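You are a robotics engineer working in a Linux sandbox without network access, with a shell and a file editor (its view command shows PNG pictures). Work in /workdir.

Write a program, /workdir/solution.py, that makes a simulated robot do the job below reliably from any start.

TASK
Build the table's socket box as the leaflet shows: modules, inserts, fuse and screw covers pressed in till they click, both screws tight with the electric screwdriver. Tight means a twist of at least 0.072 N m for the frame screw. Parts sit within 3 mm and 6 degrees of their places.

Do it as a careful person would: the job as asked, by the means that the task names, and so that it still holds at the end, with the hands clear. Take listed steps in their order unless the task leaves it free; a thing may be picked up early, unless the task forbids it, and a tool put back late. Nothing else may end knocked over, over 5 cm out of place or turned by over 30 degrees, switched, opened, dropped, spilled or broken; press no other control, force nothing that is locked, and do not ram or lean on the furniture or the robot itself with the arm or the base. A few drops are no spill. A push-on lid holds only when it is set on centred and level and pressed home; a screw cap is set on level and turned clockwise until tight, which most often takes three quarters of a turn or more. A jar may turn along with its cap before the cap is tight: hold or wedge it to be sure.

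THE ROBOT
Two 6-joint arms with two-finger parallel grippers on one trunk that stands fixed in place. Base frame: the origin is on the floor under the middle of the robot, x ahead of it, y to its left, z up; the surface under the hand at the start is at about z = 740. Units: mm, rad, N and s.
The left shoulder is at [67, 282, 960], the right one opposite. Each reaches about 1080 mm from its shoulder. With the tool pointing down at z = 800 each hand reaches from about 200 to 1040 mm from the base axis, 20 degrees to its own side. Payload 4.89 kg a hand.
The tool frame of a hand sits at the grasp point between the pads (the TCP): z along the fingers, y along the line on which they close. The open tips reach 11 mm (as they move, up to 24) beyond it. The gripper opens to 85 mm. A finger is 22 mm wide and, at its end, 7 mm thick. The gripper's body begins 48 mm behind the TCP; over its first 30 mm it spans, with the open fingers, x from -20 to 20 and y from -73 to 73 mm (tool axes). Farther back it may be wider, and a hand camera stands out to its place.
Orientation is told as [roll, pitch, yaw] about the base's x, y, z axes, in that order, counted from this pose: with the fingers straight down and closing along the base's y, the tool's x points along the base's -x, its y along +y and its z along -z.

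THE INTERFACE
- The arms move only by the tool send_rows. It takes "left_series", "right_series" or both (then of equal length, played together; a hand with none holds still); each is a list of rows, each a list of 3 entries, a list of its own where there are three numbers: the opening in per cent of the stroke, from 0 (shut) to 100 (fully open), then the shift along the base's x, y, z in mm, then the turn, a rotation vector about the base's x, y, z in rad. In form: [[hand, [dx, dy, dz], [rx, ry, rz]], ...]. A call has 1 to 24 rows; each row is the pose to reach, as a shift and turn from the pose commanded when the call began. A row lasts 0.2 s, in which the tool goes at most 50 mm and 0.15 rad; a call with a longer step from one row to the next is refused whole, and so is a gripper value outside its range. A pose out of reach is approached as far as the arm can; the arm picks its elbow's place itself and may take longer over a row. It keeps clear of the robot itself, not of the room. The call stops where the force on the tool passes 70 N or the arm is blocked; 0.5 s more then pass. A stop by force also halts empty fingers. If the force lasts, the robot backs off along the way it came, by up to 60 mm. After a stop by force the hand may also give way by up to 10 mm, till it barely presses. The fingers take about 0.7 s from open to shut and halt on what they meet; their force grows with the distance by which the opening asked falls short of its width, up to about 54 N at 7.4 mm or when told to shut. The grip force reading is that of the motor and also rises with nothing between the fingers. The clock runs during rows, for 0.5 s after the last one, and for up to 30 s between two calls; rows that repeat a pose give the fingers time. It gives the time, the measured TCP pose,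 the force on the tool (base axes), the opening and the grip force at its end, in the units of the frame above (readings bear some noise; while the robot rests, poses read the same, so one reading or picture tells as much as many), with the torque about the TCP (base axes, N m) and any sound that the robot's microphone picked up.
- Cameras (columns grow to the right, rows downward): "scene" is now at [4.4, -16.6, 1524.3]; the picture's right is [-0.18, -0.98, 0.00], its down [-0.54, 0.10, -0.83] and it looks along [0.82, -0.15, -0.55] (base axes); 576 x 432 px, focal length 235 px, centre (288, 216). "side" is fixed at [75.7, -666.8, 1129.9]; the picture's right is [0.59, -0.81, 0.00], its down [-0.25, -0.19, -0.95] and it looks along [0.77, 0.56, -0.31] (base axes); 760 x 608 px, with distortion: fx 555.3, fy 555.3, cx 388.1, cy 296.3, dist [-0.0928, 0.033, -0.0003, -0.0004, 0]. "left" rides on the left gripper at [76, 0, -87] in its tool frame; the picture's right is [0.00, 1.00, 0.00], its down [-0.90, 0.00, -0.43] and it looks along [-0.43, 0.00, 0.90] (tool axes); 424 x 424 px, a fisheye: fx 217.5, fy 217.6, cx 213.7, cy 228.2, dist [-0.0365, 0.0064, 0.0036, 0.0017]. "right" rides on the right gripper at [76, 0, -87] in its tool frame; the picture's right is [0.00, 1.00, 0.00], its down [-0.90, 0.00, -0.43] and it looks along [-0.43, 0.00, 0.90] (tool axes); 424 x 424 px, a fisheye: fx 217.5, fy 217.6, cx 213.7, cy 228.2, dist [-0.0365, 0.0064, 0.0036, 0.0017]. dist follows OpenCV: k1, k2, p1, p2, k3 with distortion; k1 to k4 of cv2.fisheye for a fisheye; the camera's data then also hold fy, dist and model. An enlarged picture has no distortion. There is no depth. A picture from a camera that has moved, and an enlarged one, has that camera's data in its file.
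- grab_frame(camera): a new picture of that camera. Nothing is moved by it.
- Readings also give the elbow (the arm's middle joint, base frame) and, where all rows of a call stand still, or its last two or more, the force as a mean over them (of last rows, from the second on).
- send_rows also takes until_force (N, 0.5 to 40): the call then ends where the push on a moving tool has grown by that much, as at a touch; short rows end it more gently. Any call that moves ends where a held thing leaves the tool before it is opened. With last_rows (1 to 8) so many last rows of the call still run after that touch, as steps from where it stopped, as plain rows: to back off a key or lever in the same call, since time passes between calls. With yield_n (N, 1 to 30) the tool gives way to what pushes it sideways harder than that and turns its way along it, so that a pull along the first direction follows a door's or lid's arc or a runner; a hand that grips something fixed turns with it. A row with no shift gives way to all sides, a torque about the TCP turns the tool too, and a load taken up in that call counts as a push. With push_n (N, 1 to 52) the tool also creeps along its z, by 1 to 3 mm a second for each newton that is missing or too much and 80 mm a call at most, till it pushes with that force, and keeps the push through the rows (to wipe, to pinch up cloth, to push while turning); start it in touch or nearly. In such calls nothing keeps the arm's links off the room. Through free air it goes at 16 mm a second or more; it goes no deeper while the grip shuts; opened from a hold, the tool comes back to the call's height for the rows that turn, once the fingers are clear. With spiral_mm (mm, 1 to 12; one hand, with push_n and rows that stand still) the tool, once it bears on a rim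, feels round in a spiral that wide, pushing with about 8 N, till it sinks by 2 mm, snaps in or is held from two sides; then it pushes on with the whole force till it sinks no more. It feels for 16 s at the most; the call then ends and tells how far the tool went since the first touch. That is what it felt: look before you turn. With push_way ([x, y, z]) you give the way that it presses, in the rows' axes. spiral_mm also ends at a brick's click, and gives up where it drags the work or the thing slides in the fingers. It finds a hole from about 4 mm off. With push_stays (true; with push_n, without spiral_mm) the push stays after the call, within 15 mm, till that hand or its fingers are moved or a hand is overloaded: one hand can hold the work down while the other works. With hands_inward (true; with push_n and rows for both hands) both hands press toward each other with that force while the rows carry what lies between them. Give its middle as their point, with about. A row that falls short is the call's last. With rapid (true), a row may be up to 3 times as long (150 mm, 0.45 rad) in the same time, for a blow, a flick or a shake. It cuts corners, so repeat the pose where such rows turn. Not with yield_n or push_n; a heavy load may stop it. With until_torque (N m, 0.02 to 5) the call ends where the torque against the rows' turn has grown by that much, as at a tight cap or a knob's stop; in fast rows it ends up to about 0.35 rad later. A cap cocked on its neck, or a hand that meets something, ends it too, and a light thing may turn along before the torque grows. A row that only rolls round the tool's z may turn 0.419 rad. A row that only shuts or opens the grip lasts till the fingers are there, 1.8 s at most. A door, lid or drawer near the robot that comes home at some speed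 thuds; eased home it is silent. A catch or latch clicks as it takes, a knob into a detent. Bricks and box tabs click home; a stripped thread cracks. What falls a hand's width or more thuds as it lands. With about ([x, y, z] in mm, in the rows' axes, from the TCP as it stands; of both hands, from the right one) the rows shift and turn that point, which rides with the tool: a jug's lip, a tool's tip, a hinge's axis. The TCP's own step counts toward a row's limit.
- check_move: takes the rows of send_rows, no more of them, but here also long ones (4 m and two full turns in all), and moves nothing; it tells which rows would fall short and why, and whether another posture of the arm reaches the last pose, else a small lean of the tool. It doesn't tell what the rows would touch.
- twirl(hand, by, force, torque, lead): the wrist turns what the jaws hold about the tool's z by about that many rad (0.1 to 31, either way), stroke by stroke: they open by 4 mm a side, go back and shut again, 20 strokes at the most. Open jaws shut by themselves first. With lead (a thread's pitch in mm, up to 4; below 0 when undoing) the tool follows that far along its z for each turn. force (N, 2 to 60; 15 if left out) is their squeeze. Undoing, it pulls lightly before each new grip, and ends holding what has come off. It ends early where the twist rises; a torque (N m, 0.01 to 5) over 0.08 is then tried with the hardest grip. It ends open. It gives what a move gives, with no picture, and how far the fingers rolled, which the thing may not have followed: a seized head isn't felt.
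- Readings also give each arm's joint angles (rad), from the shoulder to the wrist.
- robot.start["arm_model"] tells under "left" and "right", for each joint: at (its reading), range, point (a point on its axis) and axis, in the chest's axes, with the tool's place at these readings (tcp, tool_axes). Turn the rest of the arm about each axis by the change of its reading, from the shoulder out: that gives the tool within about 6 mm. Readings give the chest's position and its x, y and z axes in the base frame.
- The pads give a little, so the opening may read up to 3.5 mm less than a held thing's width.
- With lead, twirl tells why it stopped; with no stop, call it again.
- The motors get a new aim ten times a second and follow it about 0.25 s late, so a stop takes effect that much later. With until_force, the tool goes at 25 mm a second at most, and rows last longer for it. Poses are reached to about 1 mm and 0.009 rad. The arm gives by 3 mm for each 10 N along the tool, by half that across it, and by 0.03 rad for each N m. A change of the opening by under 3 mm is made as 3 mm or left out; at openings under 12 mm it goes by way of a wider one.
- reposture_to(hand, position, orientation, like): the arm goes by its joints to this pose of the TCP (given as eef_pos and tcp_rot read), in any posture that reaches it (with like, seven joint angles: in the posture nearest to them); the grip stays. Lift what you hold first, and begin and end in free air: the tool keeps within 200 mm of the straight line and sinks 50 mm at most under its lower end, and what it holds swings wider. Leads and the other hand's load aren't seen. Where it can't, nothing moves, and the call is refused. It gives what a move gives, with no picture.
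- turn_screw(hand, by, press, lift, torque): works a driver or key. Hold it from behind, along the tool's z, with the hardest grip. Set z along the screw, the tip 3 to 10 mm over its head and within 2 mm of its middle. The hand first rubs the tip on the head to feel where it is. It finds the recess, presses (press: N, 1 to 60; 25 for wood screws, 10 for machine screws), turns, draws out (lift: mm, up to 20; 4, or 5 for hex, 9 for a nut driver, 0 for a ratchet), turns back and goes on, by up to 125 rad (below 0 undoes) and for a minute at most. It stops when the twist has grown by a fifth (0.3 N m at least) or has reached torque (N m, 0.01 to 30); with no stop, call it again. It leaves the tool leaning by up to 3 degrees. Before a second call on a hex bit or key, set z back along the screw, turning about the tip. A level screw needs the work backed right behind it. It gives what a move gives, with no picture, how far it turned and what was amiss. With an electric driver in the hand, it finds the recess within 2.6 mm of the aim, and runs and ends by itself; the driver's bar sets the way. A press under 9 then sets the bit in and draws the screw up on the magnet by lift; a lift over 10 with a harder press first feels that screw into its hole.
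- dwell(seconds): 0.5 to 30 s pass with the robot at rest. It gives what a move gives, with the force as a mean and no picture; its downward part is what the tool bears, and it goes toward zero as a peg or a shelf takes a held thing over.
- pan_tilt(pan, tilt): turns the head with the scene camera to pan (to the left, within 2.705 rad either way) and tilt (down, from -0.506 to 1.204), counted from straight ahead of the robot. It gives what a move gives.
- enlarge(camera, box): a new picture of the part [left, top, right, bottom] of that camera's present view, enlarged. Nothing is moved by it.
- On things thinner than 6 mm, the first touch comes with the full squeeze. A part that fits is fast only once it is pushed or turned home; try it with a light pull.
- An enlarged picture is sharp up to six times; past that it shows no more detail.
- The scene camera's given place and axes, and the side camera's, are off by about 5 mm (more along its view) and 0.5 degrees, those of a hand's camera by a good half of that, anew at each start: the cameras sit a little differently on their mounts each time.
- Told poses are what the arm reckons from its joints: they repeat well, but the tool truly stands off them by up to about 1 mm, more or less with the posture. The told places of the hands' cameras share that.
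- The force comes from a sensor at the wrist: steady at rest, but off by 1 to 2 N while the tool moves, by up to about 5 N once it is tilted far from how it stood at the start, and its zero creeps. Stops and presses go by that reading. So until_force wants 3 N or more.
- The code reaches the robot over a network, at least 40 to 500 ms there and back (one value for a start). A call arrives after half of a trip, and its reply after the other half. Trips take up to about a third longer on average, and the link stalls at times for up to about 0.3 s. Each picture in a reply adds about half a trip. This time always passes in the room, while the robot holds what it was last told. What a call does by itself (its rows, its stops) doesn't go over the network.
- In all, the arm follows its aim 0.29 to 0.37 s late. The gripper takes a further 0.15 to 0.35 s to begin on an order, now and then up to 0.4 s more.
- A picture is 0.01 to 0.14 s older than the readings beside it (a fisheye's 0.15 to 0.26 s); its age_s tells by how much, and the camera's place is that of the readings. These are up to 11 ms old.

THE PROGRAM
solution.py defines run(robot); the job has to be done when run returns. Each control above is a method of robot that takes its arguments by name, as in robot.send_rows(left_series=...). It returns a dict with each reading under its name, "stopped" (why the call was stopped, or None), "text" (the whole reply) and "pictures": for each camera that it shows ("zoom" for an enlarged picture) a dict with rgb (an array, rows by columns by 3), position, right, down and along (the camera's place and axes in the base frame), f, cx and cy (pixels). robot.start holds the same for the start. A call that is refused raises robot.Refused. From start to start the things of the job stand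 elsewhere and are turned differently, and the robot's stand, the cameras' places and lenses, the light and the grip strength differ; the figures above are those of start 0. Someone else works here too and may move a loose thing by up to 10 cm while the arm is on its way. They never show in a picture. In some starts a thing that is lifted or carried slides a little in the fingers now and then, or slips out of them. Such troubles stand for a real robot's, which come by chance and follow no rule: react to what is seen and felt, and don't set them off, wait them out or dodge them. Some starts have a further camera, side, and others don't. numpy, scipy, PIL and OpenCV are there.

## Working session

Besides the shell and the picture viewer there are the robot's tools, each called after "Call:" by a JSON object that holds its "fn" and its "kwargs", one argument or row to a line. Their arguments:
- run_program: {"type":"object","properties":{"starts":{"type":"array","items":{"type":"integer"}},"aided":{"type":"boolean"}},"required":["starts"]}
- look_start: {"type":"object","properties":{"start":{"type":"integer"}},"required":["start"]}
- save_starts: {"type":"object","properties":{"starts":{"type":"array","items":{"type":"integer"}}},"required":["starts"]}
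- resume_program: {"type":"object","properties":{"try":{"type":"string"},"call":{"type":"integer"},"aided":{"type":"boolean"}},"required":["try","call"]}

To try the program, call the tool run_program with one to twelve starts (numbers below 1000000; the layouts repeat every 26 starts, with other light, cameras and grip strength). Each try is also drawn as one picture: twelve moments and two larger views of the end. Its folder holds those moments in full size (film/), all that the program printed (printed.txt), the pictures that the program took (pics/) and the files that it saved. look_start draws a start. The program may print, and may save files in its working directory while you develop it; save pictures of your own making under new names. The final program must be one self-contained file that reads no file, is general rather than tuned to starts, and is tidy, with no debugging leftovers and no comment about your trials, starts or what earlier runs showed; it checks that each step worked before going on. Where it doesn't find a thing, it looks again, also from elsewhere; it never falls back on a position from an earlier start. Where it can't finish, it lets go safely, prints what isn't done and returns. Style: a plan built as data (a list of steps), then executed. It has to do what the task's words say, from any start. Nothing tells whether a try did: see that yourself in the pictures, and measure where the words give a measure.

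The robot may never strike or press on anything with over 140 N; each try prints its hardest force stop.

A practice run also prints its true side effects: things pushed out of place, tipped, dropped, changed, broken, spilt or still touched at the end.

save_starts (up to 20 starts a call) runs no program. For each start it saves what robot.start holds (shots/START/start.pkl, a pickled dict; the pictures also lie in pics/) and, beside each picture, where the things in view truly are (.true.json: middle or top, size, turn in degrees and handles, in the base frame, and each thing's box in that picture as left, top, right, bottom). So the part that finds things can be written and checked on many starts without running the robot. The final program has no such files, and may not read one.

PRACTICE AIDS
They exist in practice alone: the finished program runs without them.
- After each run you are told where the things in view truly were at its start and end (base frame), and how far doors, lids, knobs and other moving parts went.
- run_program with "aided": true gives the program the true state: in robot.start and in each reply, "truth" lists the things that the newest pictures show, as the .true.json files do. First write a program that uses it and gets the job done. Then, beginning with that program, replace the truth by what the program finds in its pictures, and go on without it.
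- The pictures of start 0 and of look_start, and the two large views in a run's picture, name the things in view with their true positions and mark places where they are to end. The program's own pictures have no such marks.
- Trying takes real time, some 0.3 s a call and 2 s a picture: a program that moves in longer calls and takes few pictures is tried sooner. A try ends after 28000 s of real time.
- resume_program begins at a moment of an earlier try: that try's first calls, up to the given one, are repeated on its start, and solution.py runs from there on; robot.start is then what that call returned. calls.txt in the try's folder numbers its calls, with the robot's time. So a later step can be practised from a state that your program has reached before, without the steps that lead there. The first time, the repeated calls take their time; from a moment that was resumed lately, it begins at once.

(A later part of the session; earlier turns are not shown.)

```bash
cd /workdir; cat src/40_vision.py
```

```text
# ----------------------------------------------------------------------------
# Vision: laying shapes over pictures
# ----------------------------------------------------------------------------

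def sample(image, pixels):
    """The image's values at these pixels, which have the form (rows, columns, 2)."""
    return cv2.remap(image, np.float32(pixels), None, cv2.INTER_LINEAR, borderMode=cv2.BORDER_REPLICATE)


# Each colour's range of log brightness, and how far its tint (the logs of red and of blue over green) may lie from
# its track, which leads from glare to deep shade. All in a light that gives the table its usual green and the brightness 1.
TABLE_GREEN = np.array([0.86, 1.0, 0.87])
COLOURS = {
    "table": (-0.9, 0.4, 0.07, [(-0.15, -0.14)]),
    "aluminium": (-0.8, 2.0, 0.08, [(-0.03, 0.0)]),
    "white": (-0.15, 2.0, 0.08, [(-0.01, -0.03)]),
    "grey": (-0.9, 0.15, 0.08, [(-0.03, 0.01)]),
    "black": (-4.0, 0.0, 0.13, [(0.0, 0.01)]),
    "hole": (-5.0, -0.45, 0.5, [(0.0, -0.1)]),
    "steel": (-3.0, 2.0, 0.14, [(-0.08, -0.07)]),
    "beige": (-0.6, 0.7, 0.1, [(0.08, -0.22)]),
    "wood": (-1.1, 0.5, 0.14, [(0.2, -0.42)]),
    "teal": (-1.5, 0.5, 0.15, [(-0.47, 0.0), (-1.7, 0.0)]),
    "green": (-1.9, 0.4, 0.15, [(-0.38, -0.3), (-0.9, -0.66), (-1.6, -1.0)]),
    "blue": (-1.8, 0.5, 0.17, [(-0.2, 0.33), (-0.5, 0.58), (-1.4, 0.85)]),
    "purple": (-1.9, 0.4, 0.17, [(0.11, 0.25), (0.35, 0.68), (0.8, 1.28)]),
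    "yellow": (-1.4, 0.6, 0.17, [(0.07, -0.58), (0.17, -2.0)]),
    "orange": (-1.6, 0.6, 0.2, [(0.35, -0.42), (0.57, -0.6), (0.72, -1.5)]),
    "red": (-1.7, 0.6, 0.2, [(0.55, -0.04), (1.8, -0.18)]),
    "label": (-2.0, 1.0, 0.4, [(0.07, -0.77), (0.26, -2.8)]),
}


def off_track(tints, track):
    """How far each tint lies from the line through the track's points."""
    track = np.float32(track)
    least = np.linalg.norm(tints - track[0], axis=-1)
    for start, way in zip(track, np.diff(track, axis=0)):
        share = np.clip((tints - start) @ way / (way @ way), 0, 1)
        least = np.minimum(least, np.linalg.norm(tints - start - share[..., None] * way, axis=-1))
    return least


def table_colour(rgb, expected):
    """The colour of the table in this picture: that of the pixels with about the expected tint."""
    pixels = cv2.blur(rgb, (3, 3))[::4, ::4].reshape(-1, 3) + 3.0
    tint = np.log(pixels / expected)
    alike = np.linalg.norm(tint - tint.mean(1, keepdims=True), axis=1) < 0.06
    return np.median(pixels[alike], 0) if alike.mean() > 0.1 else expected


def colour_map(picture, name):
    """How well each pixel has this colour, from 0 to 1."""
    if name.startswith("not "):
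        return 1 - colour_map(picture, name[4:])
    cache = picture.cache
    if name == "edge" and name not in cache:
        smooth = cv2.GaussianBlur(np.float32(picture.rgb), (0, 0), 1.8)
        span = np.linalg.norm(cv2.morphologyEx(smooth, cv2.MORPH_GRADIENT, np.ones((9, 9))), axis=2)
        cache[name] = np.clip(span / (smooth.mean(2) + 40) / 0.15 - 0.45, 0, 1)
    if "tint" not in cache:
        even = (cv2.GaussianBlur(np.float32(picture.rgb), (0, 0), 0.8) + 3) * np.float32(
            TABLE_GREEN / table_colour(picture.rgb, picture.table))
        cache["tint"], cache["light"] = np.log(even[..., ::2] / even[..., 1:2]), np.log(even.mean(2))
    if name not in cache:
        (darkest, lightest, tolerance, track), light = COLOURS[name], cache["light"]
        match = np.clip(2 - 1.5 * off_track(cache["tint"], track) / tolerance, 0, 1)
        match *= np.clip(0.5 + 5 * np.minimum(light - darkest, lightest - light), 0, 1)
        if name == "steel":             # it mirrors the table, and shows by its glints and shades
            patchy = np.abs(light - cv2.medianBlur(light, 5)) + np.abs(light - cv2.blur(light, (11, 11)))
            match *= np.clip(cv2.blur(patchy, (3, 3)) / 0.06 - 0.5, 0, 1)
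        cache[name] = np.float16(match)
    return cache[name]


def hand_boxes(opening):
    """The gripper as boxes in the tool frame, for what it hides."""
    half, tip, boxes = opening / 2, tip_length(opening), Boxes.between((-38, -42, -130), (32, 42, -62))
    boxes += Boxes.between((-20, -30, -70), (20, 30, -48))
    for sign in (-1, 1):
        boxes += Boxes.between((-11, sign * (half + 0.3), tip - 38), (11, sign * (half + 7.5), tip - 1))
        boxes += Boxes.between((-8, sign * (half + 7), tip - 38), (8, sign * (half + 13.5), tip - 4))
        boxes += Boxes.between((-19, sign * (half - 1), tip - 56), (19, sign * (half + 30), tip - 38))
        boxes += Boxes.between((-19, sign * (half * 0.4 + 2), -70), (19, sign * (half + 40), tip - 56))
    return boxes


class View:
    """A picture together with what stands in the way in it."""

    def __init__(self, picture, others=Boxes()):
        self.picture = picture
        self.blockers = (others + hand_boxes(picture.opening).moved(picture.tool)).grown(0.5)

    def _shown(self, shape, place, local, normals):
        """Which of these surface points of the placed shape are in sight."""
        points, eye = apply(place, local), self.picture.eye
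        shown = self.picture.inside(self.picture.project(points))
        blockers = self.blockers.near(np.vstack([points[shown], eye]), 0)
        shown[shown] = ~(shape.boxes.grown(-0.2).hide((local + 0.4 * normals)[shown], point_of(inverse(place), eye))
                         | blockers.hide(points[shown], eye))
        return shown

    def outline(self, shape, place):
        """The shape's visible edges: their points, their normals in the picture, their weights."""
        centres, ways, first, second, radius, clear = np.split(shape.edges, (3, 6, 9, 12, 13), 1)
        sight = unit(point_of(inverse(place), self.picture.eye) - centres)
        a, b = (first * sight).sum(1, keepdims=True), (second * sight).sum(1, keepdims=True)
        crease = (a > 0) & (b > 0)
        normals = unit(np.where(crease, first + second, first * abs(b) + second * abs(a)))
        weights = np.where(crease, clear * (np.minimum(a, b) > 0.12), 1.0 * ((a > 0) | (b > 0)))[:, 0]
        keep = (weights > 0.05) & (np.abs((ways * sight).sum(1)) < 0.95)
        local = centres + radius * normals
        keep[keep] = self._shown(shape, place, local[keep], (normals * (1 + radius))[keep])
        points = apply(place, local[keep])
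        along = unit(self.picture.project(points + ways[keep] @ place[:3, :3].T) - self.picture.project(points))
        return points, along[:, ::-1] * (1, -1), weights[keep]

    def spots(self, shape, place):
        """The shape's visible spots of colour."""
        local, normals = shape.spots[:, :3], shape.spots[:, 3:]
        keep = (unit(point_of(inverse(place), self.picture.eye) - local) * normals).sum(1) > 0.3
        keep[keep] = self._shown(shape, place, local[keep], normals[keep])
        return apply(place, local[keep]), shape.colours[keep]

    def tells(self, shape, place):
        """For each of the shape's visible tells, how well it has its colour."""
        eye = point_of(inverse(place), self.picture.eye)
        return [look_up(colour_map(self.picture, colour)[None], 0, self.picture.project(point_of(place, point)))
                for point, normal, colour in shape.tells
                if unit(eye - point) @ normal > 0.25 and self._shown(shape, place, point[None], normal[None])[0]]

    def edge_offsets(self, pixels, across, reach):
        """How far along `across` the nearest good edge lies from each pixel, and how clear it is."""
        if "smooth" not in self.picture.cache:
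            self.picture.cache["smooth"] = cv2.GaussianBlur(np.float32(self.picture.rgb), (0, 0), 0.7)
        offsets = np.arange(-math.ceil(reach) - 2, math.ceil(reach) + 2.1, 0.5)
        lines = pixels[:, None] + offsets[:, None] * across[:, None]
        along = (across[:, ::-1] * (1, -1))[:, None]
        profile = sum(sample(self.picture.cache["smooth"], lines + k * along) for k in (-2, 0, 2)) / 3
        slope = np.linalg.norm(profile[:, 4:] - profile[:, :-4], axis=2)
        contrast = slope / (profile[:, 2:-2].mean(2) + 40)
        offsets = offsets[2:-2]
        peak = np.zeros(slope.shape, bool)
        peak[:, 1:-1] = (slope[:, 1:-1] >= slope[:, :-2]) & (slope[:, 1:-1] > slope[:, 2:])
        clarity = peak * contrast ** 2 / (contrast ** 2 + 0.09 ** 2)
        best = (clarity * contrast ** 0.3 * np.exp(-(offsets / reach) ** 2))[:, 1:-1].argmax(1) + 1
        rows = np.arange(len(pixels))
        before, top, after = (slope[rows, best + k] for k in (-1, 0, 1))
        fraction = np.clip(0.5 * (after - before) / np.maximum(2 * top - before - after, 1e-6), -1, 1)
        return offsets[best] + 0.5 * fraction, clarity[rows, best]


def firmness(axis, slide, spin, lift, lean):
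    """Weights for a thing that lies against a plane: it may slide and spin in it, but hardly leave it."""
    normal = np.outer(axis, axis)
    weights = np.zeros((6, 6))
    weights[:3, :3] = normal / lift ** 2 + (np.eye(3) - normal) / slide ** 2
    weights[3:, 3:] = normal / spin ** 2 + (np.eye(3) - normal) / lean ** 2
    return weights


def fit(sights, guess, prior, reaches=(6, 4, 3, 2, 2), expected=None):
    """Moves a shape from the guess till its edges lie on those of the pictures.

    sights: pairs of a view and the shape that it shows. Gives the pose and the share of the
    edges that were found.
    """
    place, support, pivot = guess, 0.0, None
    expected = guess if expected is None else expected
    for reach in reaches:
        outlines = [(view, *view.outline(shape, place)) for view, shape in sights]
        outlines = [outline for outline in outlines if len(outline[1]) > 5]
        if not outlines:
            return guess, 0.0
        if pivot is None:
            pivot = point_of(inverse(place), np.vstack([outline[1] for outline in outlines]).mean(0))
        middle, rows = point_of(place, pivot), []
        for view, points, across, weights in outlines:
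            picture = view.picture
            pixels = picture.project(points)
            offsets, clarity = view.edge_offsets(pixels, across, reach)
            slopes = np.stack([((picture.project(points + 0.01 * e) - pixels) * across).sum(1) / 0.01
                               for e in (X, Y, Z)], 1)
            noise = math.hypot(0.4, 0.05 * picture.scale(middle))
            rows.append(np.column_stack([slopes, np.cross(points - middle, slopes), offsets]) / noise)
            rows[-1] = np.column_stack([rows[-1], weights, clarity])
        rows = np.vstack(rows)
        jacobian, offsets, weights, clarity = rows[:, :6], rows[:, 6], rows[:, 7], rows[:, 8]
        astray = np.concatenate([point_of(expected, pivot) - middle,
                                 turn_vector(expected[:3, :3] @ place[:3, :3].T)])
        twist = np.zeros(6)
        for width in (2.0 * reach, 1.2 * reach, 0.7 * reach, 0.7 * reach):
            trust = weights * clarity / (1 + ((offsets - jacobian @ twist) / width) ** 2) ** 2
            weighted = jacobian.T * trust * min(1, 60 / weights.sum())
            twist = np.linalg.solve(weighted @ jacobian + prior, weighted @ offsets + prior @ astray)
        place = twisted(place, twist, middle)
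        support = np.average(clarity / (1 + ((offsets - jacobian @ twist) / 3) ** 4), weights=weights)
    return place, support


def edge_maps(picture, spread):
    """For eight directions, how clear an edge runs within `spread` pixels of each pixel."""
    if ("edges", spread) not in picture.cache:
        smooth = cv2.GaussianBlur(np.float32(picture.rgb), (0, 0), 0.8)
        slopes = np.stack([cv2.Sobel(smooth, -1, *order) / 4 for order in ((1, 0), (0, 1))], -1)
        energy = (slopes ** 2).sum(-1)
        main = np.take_along_axis(slopes, energy.argmax(2)[..., None, None], 2)[:, :, 0]
        contrast = energy.sum(2) / (smooth.mean(2) + 40) ** 2
        angle, maps = np.arctan2(main[..., 1], main[..., 0]), []
        for k in range(8):
            clarity = contrast / (contrast + 0.14 ** 2) * np.cos(angle - np.float32(k * math.pi / 8)) ** 6
            clarity = cv2.dilate(clarity, np.ones((spread // 2 * 2 + 1,) * 2))
            maps.append(cv2.GaussianBlur(clarity, (0, 0), 0.3 + 0.35 * spread))
        picture.cache["edges", spread] = np.float16(maps)
    return picture.cache["edges", spread]


def look_up(maps, layers, pixels):
    columns, rows = np.moveaxis(np.rint(pixels).astype(int), -1, 0)
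    return maps[layers, rows.clip(0, maps.shape[1] - 1), columns.clip(0, maps.shape[2] - 1)].astype(np.float32)


def search(sights, places, shifts, step):
    """Tries every one of the places with every shift, and gives the pose that matches best."""
    best, most = places[0], -1.0
    for place in places:
        edges, colours = [np.zeros((len(shifts), 0))], [np.zeros((len(shifts), 0))]
        for view, shape in sights:
            picture = view.picture
            points, across, weights = view.outline(shape, place)
            if len(points) > 5:
                few = np.flatnonzero(weights > 0.5)[::len(points) // 150 + 1]
                layers = np.rint(np.arctan2(across[few, 1], across[few, 0]) * 8 / math.pi).astype(int) % 8
                spread = min((1, 2, 4, 8), key=lambda n: abs(n - step * picture.scale(points.mean(0))))
                pixels = picture.project(points[few] + shifts[:, None])
                edges.append(look_up(edge_maps(picture, spread), layers, pixels))
            points, names = view.spots(shape, place)
            for name in set(names):
                pixels = picture.project(points[names == name][::len(points) // 80 + 1] + shifts[:, None])
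                colours.append(look_up(colour_map(picture, name)[None], 0, pixels))
        scores = sum(found.sum(1) / (found.shape[1] + 2) for found in map(np.hstack, (edges, colours)))
        if scores.max() > most:
            best, most = shifted(place, shifts[scores.argmax()]), scores.max()
    return best


def grid(axes, reach, step):
    """Shifts along these axes, up to `reach` either way."""
    steps = np.linspace(-reach, reach, 2 * math.ceil(reach / step) + 1)
    return np.array(list(itertools.product(steps, repeat=len(axes)))) @ np.array(axes)


def colour_share(sights, place, only=None):
    """The share of the shape's visible spots (or of those of one colour) that look as they should."""
    found = [np.zeros(0)]
    for view, shape in sights:
        points, names = view.spots(shape, place)
        for name in set(names) & {only} if only else set(names):
            pixels = view.picture.project(points[names == name])
            found.append(look_up(colour_map(view.picture, name)[None], 0, pixels))
    found = np.concatenate(found)
    return found.sum() / (len(found) + 0.5)


def locate(shape, guess, views, reach, swing, axis=Z, lift=1.0, lean=0.005):
    """Finds a shape that may be `reach` mm and `swing` rad from the guess, square to the axis.

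    Gives its pose, and a score from 0 to 1 for how well the pictures bear it out.
    """
    sights = [(view, shape) for view in views]
    points = np.vstack([view.outline(shape, guess)[0] for view in views] + [np.zeros((0, 3))])
    if len(points) < 10:
        return guess, 0.0
    middle = points.mean(0)
    size = np.linalg.norm(np.cross(points - middle, axis), axis=1).mean() * 1.3
    finest = 1.5 / max(view.picture.scale(middle) for view in views)
    first = unit(np.cross(axis, guess[:3, np.abs(axis @ guess[:3, :3]).argmin()]))
    place, step = guess, max(reach / 8, finest, size * swing / 40)
    while True:
        angles = grid([[1]], min(swing, math.pi), 1.5 * step / size)
        places = [twisted(place, np.concatenate([np.zeros(3), angle * axis]), middle) for angle in angles]
        place = search(sights, places, grid([first, np.cross(axis, first)], reach, step), step)
        if step < 2.5 * finest:
            break
        reach, swing, step = 1.5 * step, min(swing, 2 * step / size), max(step / 3, finest)
    place, support = fit(sights, place, firmness(axis, 3.0, 3.0 / size, min(lift, shape.size / 80), min(lean, 0.6 / shape.size)))
    glare = 0.4 if finest < 0.5 else 0.0        # from close by, glare may wash out a thing's colour
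    return place, math.sqrt(support * max(colour_share(sights, place), glare))


def recognise(kind, shape, guesses, views, reach, before, trust=0.0):
    """Tells which way round a thing lies, near one of the guesses; the first counts `trust` more.

    Gives its pose, its score, and how sure that way is: by its lead over the next best, and by its tells.
    Of ways that look the same, the one that is nearest to its pose `before` is taken.
    """
    def apart(a, b):
        return min(gap(twin, b)[1] for twin in a @ alike)

    laden = len(shape.edges) > len(kind.shape.edges)
    ways, alike = [], kind.alike()[:1 if laden else None]
    for guess in guesses:
        found, _ = locate(shape, guess, views, reach, kind.swing(guess))
        for quarter in range(4):
            place = twisted(found, quarter * math.pi / 2 * np.eye(6)[5], point_of(found, shape.middle))
            if all(apart(place, other) > 0.3 for *_, other in ways):
                place, _ = locate(shape, place, views, 2, 0.02)
                fits = [(view, *locate(shape, place, [view], 1.5, 0.01)) for view in views]
                score = np.mean([score for _, _, score in fits if score] or 0)
                tells = [match - 0.5 for view, seen, _ in fits for match in view.tells(kind.shape, seen)]
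                weight = 20 * score + 7 * sum(tells) / (len(tells) + 2) - 0.2 * apart(place, before)
                ways.append((weight + trust * (guess is guesses[0]), score, 10 * np.mean(tells or 1), place))
    ways.sort(key=lambda way: -way[0])
    if DEBUG: print([(round(w, 1), round(s, 2), round(math.degrees(apart(p, DEBUG[0])))) for w, s, _, p in ways[:4]])
    weight, score, telling, place = ways[0]
    twins = place @ alike[:None if kind.symmetry else 1]
    return min(twins, key=lambda twin: gap(twin, before)[1]), score, min(weight - (ways + [(0,)])[1][0], telling)


def locate_held(shape, guess, views):
    """Finds a shape between the fingers, where it may have slid or swung; gives its pose and support.

    The pictures tell little along their line of sight, so slides across it, down and out of the hand are tried first.
    """
    def merit(found):
        move = np.linalg.norm((found[0] - guess)[:3, 3] * (1, 1, 0.6))
        return found[1] + 0.3 * colour_share(sights, found[0]) - 0.015 * move - 0.5 * gap(found[0], guess)[1]

    sights, picture = [(view, shape) for view in views], views[-1].picture
    closing, sight, slack = picture.tool[:3, 1], picture.place[:3, 2], max(1, gap(picture.tool, guess)[0] / 40)
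    snug = firmness(closing, 0.1, 0.001, 0.1, 0.001) / slack ** 2
    fits = [fit(sights, guess, snug)]
    if fits[0][1] < 0.78 or gap(fits[0][0], guess)[0] > 1:
        for way, least, most in ((unit(np.cross(closing, sight)), -7, 7), (-Z, 1, 12), (picture.tool[:3, 2], 1, 12)):
            fits.append(fit(sights, search(sights, [guess], np.arange(least, most, 0.3)[:, None] * way, 0.3), snug))
    if max(support for _, support in fits) < 0.7:
        swung, _ = locate(shape, guess, views, 9, min(0.35, 25 / shape.size), closing, 0.1, 0.001)
        fits.append(fit(sights, shifted(swung, (guess - swung)[:3, 3] @ sight * sight * (shape.size < 40)), snug))
    return max(fits, key=merit)


def locate_in(pictures, others, shape, guess, swing):
    """Locates a shape in those of the pictures that show most of it."""
    views = [View(picture, others) for picture in pictures]
    shown = np.array([len(view.outline(shape, guess)[0]) for view in views])
    order = [k for k in np.argsort(-shown)[:2 if shape.size < 150 else 6] if shown[k] > 0.3 * shown.max()]
    return locate(shape, guess, [views[k] for k in order], min(4 + shape.size / 9, 16), swing)


class TopView:
    """The table as seen from above, put together from several pictures."""
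    CELL = 2.0
    ORIGIN, CELLS = np.array([480.0, -760.0]), (380, 760)

    def __init__(self, pictures, known):
        self.pictures, self.known = pictures, known
        self.clear = [self._clear(picture) for picture in pictures]
        table, self.coverage = self.colour("table", TABLE)
        self.bare = table > 0.5
        _, patches = cv2.connectedComponents(cv2.morphologyEx(np.uint8(self.bare), cv2.MORPH_OPEN, np.ones((11, 11))))
        largest = np.bincount(patches.ravel(), patches.ravel() > 0).argmax()
        self.on_table = cv2.fillConvexPoly(np.zeros(self.CELLS, np.uint8),
                                           cv2.convexHull(cv2.findNonZero(np.uint8(patches == largest))), 1)

    def inland(self, points):
        """How far these points lie from the table's edge."""
        depth = cv2.distanceTransform(np.pad(self.on_table[1:-1, 1:-1], 1), cv2.DIST_L2, 3) * self.CELL
        return look_up(depth[None], 0, ((points[..., :2] - self.ORIGIN) / self.CELL)[..., ::-1])

    def _clear(self, picture):
        """The pixels that show neither the hand nor a thing that is known already."""
        clear = np.ones(picture.rgb.shape[:2], np.float32)
        for corners in (self.known.grown(2) + hand_boxes(picture.opening).moved(picture.tool)).corners():
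            if ((corners - picture.eye) @ picture.place[:3, 2]).min() > 5:
                cv2.fillConvexPoly(clear, cv2.convexHull(np.int32(picture.project(corners))), 0)
        return clear

    def colour(self, name, level):
        """For each cell, how well it has this colour, and how many pictures show it."""
        to_base = np.array([[0, self.CELL, self.ORIGIN[0]], [self.CELL, 0, self.ORIGIN[1]], [0, 0, level]])
        total = np.zeros(self.CELLS + (2,), np.float32)
        for picture, clear in zip(self.pictures, self.clear):
            lens = np.array([[picture.f, 0, picture.centre[0]], [0, picture.f, picture.centre[1]], Z])
            warp = lens @ picture.place[:3, :3].T @ (to_base - np.outer(picture.eye, Z))
            layers = cv2.GaussianBlur(np.dstack([colour_map(picture, name) * clear, clear]), (0, 0),
                                      0.4 * self.CELL * picture.f / (picture.eye[2] - level))
            ahead = warp[2, 0] * np.arange(self.CELLS[1]) + warp[2, 1] * np.arange(self.CELLS[0])[:, None]
            total += (ahead + warp[2, 2] > 0)[..., None] * cv2.warpPerspective(
                layers, warp, self.CELLS[::-1], flags=cv2.INTER_LINEAR | cv2.WARP_INVERSE_MAP)
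        return total[..., 0] / np.maximum(total[..., 1], 0.5), total[..., 1]

    def candidates(self, kind, shape, rest, count):
        """The poses at which the table shows a patch of the shape's main colour and its form, and how well."""
        points, normals, height = shape.spots[:, :3], shape.spots[:, 3:], kind.height(rest)
        shown = (normals @ rest[2] > 0.3) & ~shape.boxes.grown(-0.2).hide(points + 0.4 * normals, 1e5 * rest[2])
        name = Counter(shape.colours[shown]).most_common(1)[0][0]
        spots = points[shown & (shape.colours == name)] @ rest.T
        colour, _ = self.colour(name, TABLE + height + spots[:, 2].mean())
        size, moat = np.linalg.norm(spots[:, :2], axis=1).max(), 2 + 2 * shape.spacing + 0.3 * height
        half = math.ceil((size + moat + 8) / self.CELL)
        best, headings = np.zeros(self.CELLS, np.float32), np.zeros(self.CELLS)
        for angle in np.arange(0, math.tau, min(8 / size, 0.5)):
            inner = np.zeros((2 * half + 1,) * 2, np.float32)
            np.add.at(inner, tuple(np.int32(np.rint((spots @ turn(angle * Z).T)[:, :2] / self.CELL) + half).T), 1)
            away = cv2.distanceTransform(np.uint8(inner == 0), cv2.DIST_L2, 3) * self.CELL
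            outer = (away > moat) & (away < moat + 8)
            match = cv2.filter2D(colour, -1, inner / inner.sum() - 0.7 * outer / outer.sum(),
                                 borderType=cv2.BORDER_CONSTANT)
            headings[match > best] = angle
            best = np.maximum(best, match)
        if height < 6:      # what is so low has bare table all round it
            ring = cv2.circle(np.zeros((17, 17), np.float32), (8, 8), 8, 1)
            best *= cv2.filter2D(np.float32(self.bare), -1, ring / ring.sum())
        best *= cv2.erode(self.on_table, np.ones((5, 25)), borderValue=0) | (size > 100)
        for _ in range(count):
            cell = np.unravel_index(best.argmax(), best.shape)
            if best[cell] < 0.15:
                return
            spot = [*(self.ORIGIN + self.CELL * np.array(cell)), TABLE + height]
            yield pose(spot, turn(headings[cell] * Z) @ rest), best[cell]
            cv2.circle(best, (int(cell[1]), int(cell[0])), int(min(size, 30) / self.CELL + 4), 0, -1)

    def find(self, kind, shape, rests):
        """The best match for this shape in the pictures: its pose and its score."""
        best, most = (None, 0.0), 0.0
        for found, match in self.candidates(kind, shape, kind.rests[0], 3):
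            for guess in kind.laid(found, rests) if match > most else ():
                place, score = locate_in(self.pictures, self.known, shape, guess, kind.swing(guess))
                if score * match > most and score > kind.seen:
                    best, most = (place, score), score * match
        return best


def calibrate(arm):
    """Finds where the hand's camera truly sits, by the open fingers in its picture."""
    picture = arm.photo(point_of(arm.tool, (0, 0, 0)), 62)
    mount = picture.place = inverse(picture.tool) @ picture.place
    view = View(picture)
    view.blockers = Boxes()
    sights = [(view, finger_shape())]
    fingers = search(sights, [pose()], grid([X, Y, Z], 10, 0.9), 0.9)
    fingers, support = fit(sights, fingers, firmness(Z, 3, 0.004, 3, 0.004), expected=pose())
    if support > 0.8:
        arm.camera_fix = inverse(arm.mount) @ inverse(fingers) @ mount
    return support > 0.8
```

```bash
cd /workdir; cat src/10_geometry.py; sed -n 1,120p src/30_shapes.py; cat /tmp/t.py
```

```text
import itertools
import math
from collections import Counter
from contextlib import suppress
from dataclasses import dataclass, field
from functools import lru_cache

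import cv2
import numpy as np
from scipy.spatial.transform import Rotation

cv2.setNumThreads(1)

# ----------------------------------------------------------------------------
# Geometry: poses are 4 x 4 matrices in the base frame, in mm and rad
# ----------------------------------------------------------------------------

X, Y, Z = np.eye(3)
TABLE = 740.0


class Trouble(Exception):
    """A step did not go as planned; the caller may look again and retry."""


def unit(v):
    v = np.asarray(v, float)
    return v / np.maximum(np.linalg.norm(v, axis=-1, keepdims=True), 1e-12)


def turn(vector):
    return Rotation.from_rotvec(np.asarray(vector, float)).as_matrix()


def turn_vector(matrix):
    return Rotation.from_matrix(matrix).as_rotvec()


def pose(position=(0, 0, 0), axes=None):
    position = np.asarray(position, float)
    axes = np.eye(3) if axes is None else np.asarray(axes, float)
    out = np.zeros(np.broadcast_shapes(position.shape[:-1], axes.shape[:-2]) + (4, 4))
    out[..., :3, :3], out[..., :3, 3], out[..., 3, 3] = axes, position, 1
    return out


def inverse(t):
    back = np.swapaxes(t[..., :3, :3], -1, -2)
    return pose(-(back @ t[..., :3, 3:])[..., 0], back)


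def apply(t, points):
    return np.asarray(points, float) @ np.swapaxes(t[..., :3, :3], -1, -2) + t[..., None, :3, 3]


def point_of(t, point):
    return t[..., :3, :3] @ np.asarray(point, float) + t[..., :3, 3]


def shifted(t, shift):
    return pose(t[..., :3, 3] + shift, t[..., :3, :3])


def twisted(t, twist, pivot):
    """The pose t, turned about the pivot and shifted; twist = (shift, turn)."""
    spin = turn(twist[3:])
    return pose(spin @ (t[:3, 3] - pivot) + pivot + twist[:3], spin @ t[:3, :3])


def between(a, b, share):
    """The pose that lies this share of the way from a to b."""
    twist = np.concatenate([b[:3, 3] - a[:3, 3], turn_vector(b[:3, :3] @ a[:3, :3].T)])
    return twisted(a, share * twist, a[:3, 3])


def gap(a, b):
    """Distance and angle between two poses."""
    return (np.linalg.norm(a[:3, 3] - b[:3, 3]),
            np.linalg.norm(turn_vector(a[:3, :3] @ b[:3, :3].T)))


def heading(angle):
    return np.stack([np.cos(angle), np.sin(angle), np.zeros_like(angle)], -1)


def tool_axes(closing, pointing):
    """Tool axes from the fingers' closing line and the way they point."""
    closing, pointing = np.broadcast_arrays(unit(closing), unit(pointing))
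    return np.stack([np.cross(closing, pointing), closing, pointing], -1)


DOWN = tool_axes(Y, -Z)


# ----------------------------------------------------------------------------
# Shapes: the edges, colours and bulk of things, in their own frames
# ----------------------------------------------------------------------------

class Boxes:
    """Solid boxes, which block the view and the way."""

    def __init__(self, poses=(), halves=()):
        self.poses, self.halves = np.reshape(poses, (-1, 4, 4)), np.reshape(halves, (-1, 3))

    @staticmethod
    def between(low, high, axes=None):
        box = Boxes(pose(np.add(low, high) / 2), np.abs(np.subtract(high, low)) / 2)
        return box.moved(pose(axes=axes))

    def __add__(self, other):
        return Boxes(np.concatenate([self.poses, other.poses]), np.concatenate([self.halves, other.halves]))

    def moved(self, t):
        return Boxes(t @ self.poses, self.halves)

    def grown(self, by):
        return Boxes(self.poses, np.maximum(self.halves + by, 0.01))

    def corners(self):
        signs = np.array(list(itertools.product((-1, 1), repeat=3)))
        return apply(self.poses, self.halves[:, None] * signs)

    def points(self, spacing=16.0):
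        """Points throughout the boxes, their corners among them."""
        grids = [itertools.product(*(np.linspace(-h, h, 2 + int(2 * h / spacing)) for h in half)) for half in self.halves]
        return np.vstack([apply(box, list(points)) for box, points in zip(self.poses, grids)])

    def near(self, points, distance):
        """Those boxes that may come within this distance of the points."""
        points, corners = np.reshape(points, (-1, 3)), self.corners()
        keep = ((corners.min(1) < points.max(0) + distance) & (corners.max(1) > points.min(0) - distance)).all(1)
        return Boxes(self.poses[keep], self.halves[keep])

    def distance(self, points, limit=70.0):
        """From each point to the nearest box, up to the limit; below zero inside one."""
        flat = points.reshape(-1, 3)
        least = np.array(np.broadcast_to(limit, points.shape[:-1]), float).ravel()
        close, corners = np.arange(len(flat)), self.corners()
        for k in np.argsort(-corners[..., 2].max(1)):
            low, high, box = corners[k].min(0), corners[k].max(0), self.poses[k]
            some = close = close[flat[close, 2] - least[close] < high[2]]
            for axis in (1, 0):
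                some = some[np.abs(flat[some, axis] - box[axis, 3]) < (high - low)[axis] / 2 + least[some]]
            beyond = np.abs((flat[some] - box[:3, 3]) @ box[:3, :3]) - self.halves[k]
            outside = np.linalg.norm(np.maximum(beyond, 0), axis=1)
            least[some] = np.minimum(least[some], outside + np.minimum(beyond.max(1), 0))
        return least.reshape(points.shape[:-1])

    def hide(self, points, eye):
        """Which of the points are hidden from the eye."""
        if not len(self.poses) or not len(points):
            return np.zeros(len(points), bool)
        back = inverse(self.poses)
        start = apply(back, points)
        rays = point_of(back, eye)[:, None] - start
        rays = np.where(np.abs(rays) < 1e-9, 1e-9, rays)
        middle, spread = -start / rays, self.halves[:, None] / np.abs(rays)
        enter, leave = (middle - spread).max(-1), (middle + spread).min(-1)
        return ((enter < leave) & (leave > 0) & (enter < 1)).any(0)


def rectangle(half_x, half_y, x=0.0, y=0.0):
    return np.array([(-half_x, -half_y), (half_x, -half_y), (half_x, half_y), (-half_x, half_y)]) + (x, y)


def circle(radius, x=0.0, y=0.0):
    """A polygon whose sides touch the circle at their middles."""
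    corners = heading(np.arange(24) * math.tau / 24)[:, :2]
    return corners * radius / math.cos(math.pi / 24) + (x, y)


def within(outline, point, margin):
    return cv2.pointPolygonTest(np.float32(outline), (float(point[0]), float(point[1])), True) > margin


class Shape:
    """A thing as the camera and the fingers meet it.

    edges: rows of the centre of the rounding (3), the direction (3), the normals of the two
    faces (3 each), the rounding's radius, and how clear the edge is when both faces show.
    spots: rows of a point on the surface (3) and its normal (3); colours: what each looks like.
    tells: the point, normal and colour of those spots that show which way round it lies.
    """

    def __init__(self, spacing):
        self.spacing = spacing
        self.edges, self.spots, self.colours = np.zeros((0, 14)), np.zeros((0, 6)), np.zeros(0, "U12")
        self.boxes, self.tells = Boxes(), []

    @property
    def middle(self):
        return (self.edges[:, :3].min(0) + self.edges[:, :3].max(0)) / 2

    @property
    def size(self):
        return np.linalg.norm(np.ptp(self.edges[:, :3], axis=0))

    def edge(self, a, b, first, second, rounding=0.0, crease=None, inset=0.0):
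        a, b, first, second = (np.asarray(v, float) for v in (a, b, first, second))
        length, way = np.linalg.norm(b - a) - 2 * inset, unit(b - a)
        count = np.clip(round(length / self.spacing), 1, 32)        # long edges must not outweigh the others
        start = a + inset * way - rounding * (first + second) / (1 + first @ second)
        crease = 1 / (1 + 3 * rounding ** 2) if crease is None else crease
        rows = [[*(start + way * length * (k + 0.5) / count), *way, *first, *second, rounding, crease]
                for k in range(count)]
        self.edges = np.vstack([self.edges, rows])
        return self

    def spot(self, point, normal, colour):
        self.spots = np.vstack([self.spots, [*point, *normal]])
        self.colours = np.append(self.colours, colour)
        return self
__name__='x'
exec(open('/workdir/dev/t52.py').read())
L=[]
for e in E:
    c=choose(e,0.6,0.035,0.25,0.78)
    if 'insert' in e[2] and c['tells'] and np.mean(c['tells'])<0.5: L.append((e[0],e[1],c['q'],e[2],np.round(c['tells'],1),round(c['err'],1)))
for l in L: print(l[0],l[1],l[3],l[4],l[5])
exec(open('/workdir/dev/t34.py').read())
ims=[]
for run,n,p,name,_,_ in L[:4]+L[-8:]:
    v,s,g,_,l=rp(run,n)
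    im=draw(v,s,p,k=2,gamma=0.75)
    for pt,nn,c in KINDS[name].shape.tells:
        if pt[2]>0: cv2.circle(im,tuple(np.int32((v.picture.project(point_of(p,pt))+.5)*2)),3,(255,0,255),1)
    c=np.int32(v.picture.project(point_of(p,(0,0,8)))*2); r=130
    im=cv2.copyMakeBorder(im,r,r,r,r,0)[c[1]:c[1]+2*r,c[0]:c[0]+2*r]
    ims.append(im)
sheet(ims,6,rot=True,size=200)
```

```bash
cd /workdir; cat dev/t52.py; cat dev/t51.py; sed -n 120,212p src/30_shapes.py | grep -n "def add" -A22; cat dev/off.py
```

```text
import pickle,numpy as np,itertools
E=pickle.load(open('/tmp/held0.pkl','rb'))+pickle.load(open('/tmp/held1.pkl','rb'))
E=[e for e in E if e[3]<14]
print(len(E),'slid',sum(e[3]>3 for e in E),'best possible',sum(min(c['err'] for c in e[4])>3 for e in E))
def choose(e,wc,wm,wt,thr,wa=0.5):
    C=e[4]
    if C[0]['sup']>=thr and np.linalg.norm(C[0]['d'])<=1: return C[0]
    return max(C,key=lambda c:c['sup']+wc*c['col']-wm*np.linalg.norm(c['d']*(1,1,.6))-wa*c['ang']+wt*np.mean(c['tells'] or 0.7))
if __name__=='__main__':
  R=[]
  for P in itertools.product((0.3,0.6,1,1.5),(0.015,0.025,0.035,0.05),(0,0.1,0.2,0.3),(0.78,0.9)):
    er=np.array([choose(e,*P)['err'] for e in E]); R.append(((er>3).sum(),round(er.mean(),3),P))
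  print([r for r in R if r[2]==(0.3,0.015,0,0.78)]); [print(r) for r in sorted(R)[:8]]
__name__='x'
exec(open('/workdir/dev/t34.py').read())
def cands(shape, guess, views):
    sights, picture = [(view, shape) for view in views], views[-1].picture
    closing, sight, slack = picture.tool[:3, 1], picture.place[:3, 2], max(1, gap(picture.tool, guess)[0] / 40)
    snug = firmness(closing, 0.1, 0.001, 0.1, 0.001) / slack ** 2
    fits = [fit(sights, guess, snug)]
    for way, least, most in ((unit(np.cross(closing, sight)), -7, 7), (-Z, 1, 12), (picture.tool[:3, 2], 1, 12)):
        fits.append(fit(sights, search(sights, [guess], np.arange(least, most, 0.3)[:, None] * way, 0.3), snug))
    if max(support for _, support in fits) < 0.7:
        swung, _ = locate(shape, guess, views, 9, min(0.35, 25 / shape.size), closing, 0.1, 0.001)
        fits.append(fit(sights, shifted(swung, (guess - swung)[:3, 3] @ sight * sight * (shape.size < 40)), snug))
    return fits, sights
E=[]
for f in sorted(glob.glob('runs/047_start*/trace.txt')+glob.glob('runs/05[12]_start*/trace.txt'))[int(sys.argv[1])::2]:
    run=f.split('/')[1]
    for m in re.finditer(r'#(\d+) held (\S+) \[(.*?)\] (\S+) ?(true-est \[(.*?)\] (.*))?$',open(f).read(),re.M):
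        if not m.group(6): continue
        v,s,g,p,l=rp(run,int(m.group(1))); k=' '.join(l.split()[1:-1]).rstrip(' 12')
        if s.size>300 or k=='driver': continue
        T=v.picture.tool[:3,:3]; out=[]; true=np.array(m.group(6).split(),float)+p[:3,3]
        fits,sights=cands(s,g,[v])
        for q,sup in fits:
            t=v.tells(KINDS[k].shape,q)
            out.append(dict(q=q,sup=sup,col=colour_share(sights,q),tells=t,d=(q-g)[:3,3],ang=gap(q,g)[1],err=np.linalg.norm(true-q[:3,3]),n=len(v.outline(s,q)[0])))
        E.append((run,int(m.group(1)),k,np.linalg.norm(true-g[:3,3]),out))
pickle.dump(E,open(f'/tmp/held{sys.argv[1]}.pkl','wb'))
83:    def add(self, other, place):
84-        """Takes in another shape, which stands at this place."""
85-        for name in ("edges", "spots"):
86-            rows = getattr(other, name).copy()
87-            for first in range(0, min(12, rows.shape[1]), 3):
88-                rows[:, first:first + 3] = rows[:, first:first + 3] @ place[:3, :3].T
89-            rows[:, :3] += place[:3, 3]
90-            setattr(self, name, np.vstack([getattr(self, name), rows]))
91-        self.colours = np.concatenate([self.colours, other.colours])
92-        self.boxes += other.boxes.moved(place)
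93-        return self
exec(open('/workdir/dev/lib.py').read())
class R0:
    start={}; Refused=RuntimeError
def bench_at(run,n):
    return restore(R0(),run,n)
def top_plot(b,extra=(),out='/workdir/pics/m.png',k=0.8):
    im=np.dstack([b.top.on_table*90+40]*3).astype('u1'); im=cv2.resize(im,None,fx=2*k,fy=2*k)
    def px(p): return np.int32((p[...,:2]-TopView.ORIGIN)[...,::-1]*k)
    for c in b.boxes().corners(): cv2.polylines(im,[cv2.convexHull(px(c))],True,(255,255,255),1)
    for bx in extra:
        for c in bx.corners(): cv2.polylines(im,[cv2.convexHull(px(c))],True,(0,0,255),1)
    cv2.imwrite(out,im[::-1,::-1])
def run_survey(run, first=0):
    """The 12 overview pictures of the survey that begins at or after this call."""
    st=pickle.load(open(sorted(glob.glob(f'/workdir/runs/{run}/ck*.pkl'))[0],'rb')); out=[]
    for f in sorted(glob.glob(f'/workdir/runs/{run}/pics/*_zoom.json'),key=lambda f:int(os.path.basename(f).split('_')[0])):
        if int(os.path.basename(f).split('_')[0])<first: continue
        d=json.load(open(f)); P=camera_place(d)
        if not (P[2,3]>1080 and 300<d['f']<480): 
            continue
        side='right' if len(out)<6 else 'left'; a=st['arms'][side]
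        rgb=cv2.imread(f[:-4]+'png')[:,:,::-1].copy()
        cam=P
        # the zoom's axes are those of the camera
        tool=cam@inverse(a['mount'])
        out.append(Picture(rgb,cam@a['camera_fix'],d['f'],np.array([d['cx'],d['cy']])-0.5,tool,STROKE,a['table']))
        if len(out)==12: break
    return out
```

```bash
cd /workdir; sed -n '/^@dataclass/,$p' src/35_parts.py
```

```text
@dataclass
class Hold:
    """Two faces to grip: how far apart, where (a box between them), and how much of them (mm2)."""
    closing: np.ndarray
    width: float
    low: tuple
    high: tuple
    area: float
    cost: float = 0.0


UPRIGHT, ON_ITS_BACK, ON_ITS_SIDE = np.eye(3), turn(math.pi / 2 * Y), turn(math.pi / 2 * X)
END_FOR_END, SCREW_REST = turn(math.pi * X), turn(math.radians(81) * Y)
ANY_SIDE = (UPRIGHT, ON_ITS_BACK, ON_ITS_SIDE, END_FOR_END, ON_ITS_BACK.T, ON_ITS_SIDE.T)


@dataclass(eq=False)
class Kind:
    """One kind of part."""
    shape: Shape
    symmetry: int = 1           # how many turns about its z leave it the same; 0 if it is round
    holds: tuple = ()
    rests: tuple = (UPRIGHT,)   # the ways in which it may lie: first the usual one, then the steadiest
    sink: float = 0.0           # how far it goes down from the rim of its place till it is home
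    guided: float = 0.0         # how far of that the fingers must take it
    tops: tuple = ()            # the points at which it is pressed home
    pressing: float = 0.0       # the opening of the fingers that press it
    clicks: bool = True
    seen: float = 0.5           # the least score of a picture that shows it

    def height(self, axes):
        """How high its origin is above the table when it rests with these axes."""
        edges = self.shape.edges
        rounded = edges[:, :3] @ axes[2] - edges[:, 12] * np.linalg.norm(np.cross(edges[:, 3:6], axes[2]), axis=1)
        return -min(rounded.min(), (self.shape.boxes.corners() @ axes[2]).min())

    def rested(self, place):
        """The pose nearest to this one in which it lies still on the table."""
        ups = np.vstack([rest[2] @ self.alike()[:, :3, :3] for rest in self.rests]) @ place[:3, :3].T
        up = ups[ups[:, 2].argmax()]
        axes = turn(unit(np.cross(up, Z)) * math.acos(min(up[2], 1))) @ place[:3, :3]
        return pose([*place[:2, 3], TABLE + self.height(axes)], axes)

    def laid(self, place, rests):
        """Poses in which it lies on the table at this spot, in these ways; the first is nearest to the one given."""
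        place, middle = self.rested(place), point_of(place, self.shape.middle)
        others = [self.rested(pose(middle - rest @ self.shape.middle, rest)) for rest in rests
                  if (self.alike()[:, :3, :3] @ rest[2] @ place[2, :3]).max() < 0.98]
        return [place, *others]

    def swing(self, place):
        """By how much its heading may have been mistaken."""
        if self.symmetry == 0 and abs(place[2, 2]) > 0.9:
            return 0.0
        return math.pi if self.shape.size < 150 else 16 / self.shape.size

    def alike(self):
        """The turns that leave it the same."""
        count = self.symmetry or 24
        return pose(axes=turn(np.arange(count)[:, None] * math.tau / count * Z))


def module(shape, symmetry=2, top=22.0, pressing=0.0):
    holds = (Hold(Y, 45, (-22, 0, -6), (22, 0, 22), 280), Hold(X, 45, (0, -22, -6), (0, 22, 22), 280),
             Hold(Y, 44, (-20, 0, -20), (20, 0, 6), 280, 0.2), Hold(X, 44, (0, -20, -20), (0, 20, 6), 280, 0.2))
    return Kind(shape, symmetry, holds, ANY_SIDE[:8 - 2 * symmetry], sink=32, guided=16, tops=(top * Z,), pressing=pressing)


def tee(shape):
    holds = (Hold(X, 17, (0, -9, -12), (0, 9, 12), 170), Hold(Y, 30, (-8, 0, -12), (-1, 0, 12), 80, 0.1),
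             Hold(Y, 20, (1, 0, -12), (8, 0, 12), 80, 0.2), Hold(Z, 26, (-8, -9, 0), (8, 9, 0), 170, 0.1))
    rests = (UPRIGHT, ON_ITS_BACK.T, ON_ITS_BACK, ON_ITS_SIDE, ON_ITS_SIDE @ turn(-0.507 * Z))
    if shape.tells:     # without them, it is the same either way up
        rests += tuple(rest @ END_FOR_END for rest in (UPRIGHT, *rests[3:]))
    return Kind(shape, 1, holds, rests, sink=26, guided=10, tops=(13 * Z,), clicks=False)


def insert(colour):
    holds = (Hold(Y, 17, (-7, 0, -12), (7, 0, 12), 130), Hold(X, 15, (0, -8, -12), (0, 8, 12), 140),
             Hold(Z, 26, (-7, -8, 0), (7, 8, 0), 150))
    return Kind(insert_shape(colour), 2, holds, (ON_ITS_BACK, UPRIGHT, ON_ITS_SIDE, END_FOR_END), sink=23, guided=9, tops=(13 * Z,))


KINDS = {
    "leaflet": Kind(leaflet_shape()),
    "stand": Kind(stand_shape(), 2),
    "block": Kind(block_shape()),
    "driver": Kind(driver_shape(), 1, (Hold(X, 42, (0, -15, BIT + 62), (0, 15, BIT + 102), 600),), sink=65.5, guided=65.5),
    "housing": Kind(housing_shape(), 1,
                    (Hold(Y, 56, (-11, 0, -18), (11, 0, 20), 550), Hold(X, 3, (0, -12, -5), (0, 12, 20), 300, 0.5))),
    "frame": Kind(frame_shape(), 2, (Hold(Y, 56, (44, 0, -5), (66, 0, 5), 200),
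                                     *(Hold(Y, 4.6, (44, y, -5), (66, y, 5), 200) for y in (-25.7, 25.7))),
                  sink=12, guided=12, tops=((-168, 0, 5.5), (168, 0, 5.5)), clicks=False),
    "switch": module(switch_shape(), 1, pressing=32),
    "mains": module(mains_shape(), top=6.5),
    "charger": module(charger_shape()),
    "grey carrier": module(carrier_shape("grey")),
    "beige carrier": module(carrier_shape("beige")),
    "inlet": tee(inlet_shape()),
    "grommet": tee(tee_shape("red")),
    "fuse": Kind(fuse_shape(), 0, (Hold(Y, 12, (0, 0, -10), (0, 0, 13), 11),), (ON_ITS_BACK, END_FOR_END),
                 sink=22, guided=8, tops=(14 * Z,)),
    "cover": Kind(cover_shape(), 0, (Hold(Y, 16, (-1, 0, -4), (1, 0, 3), 18),), (UPRIGHT, ON_ITS_BACK, END_FOR_END),
                  sink=3.7, guided=3.7, tops=(5.5 * Z,)),
    "screw": Kind(screw_shape(), 0, (Hold(Y, 9, (-1.5, 0, 5.5), (1.5, 0, 8.5), 16),), (SCREW_REST, END_FOR_END),
                  sink=11.6, guided=4, seen=0.4),
    **{f"{colour} insert": insert(colour) for colour in DECALS},
}
```

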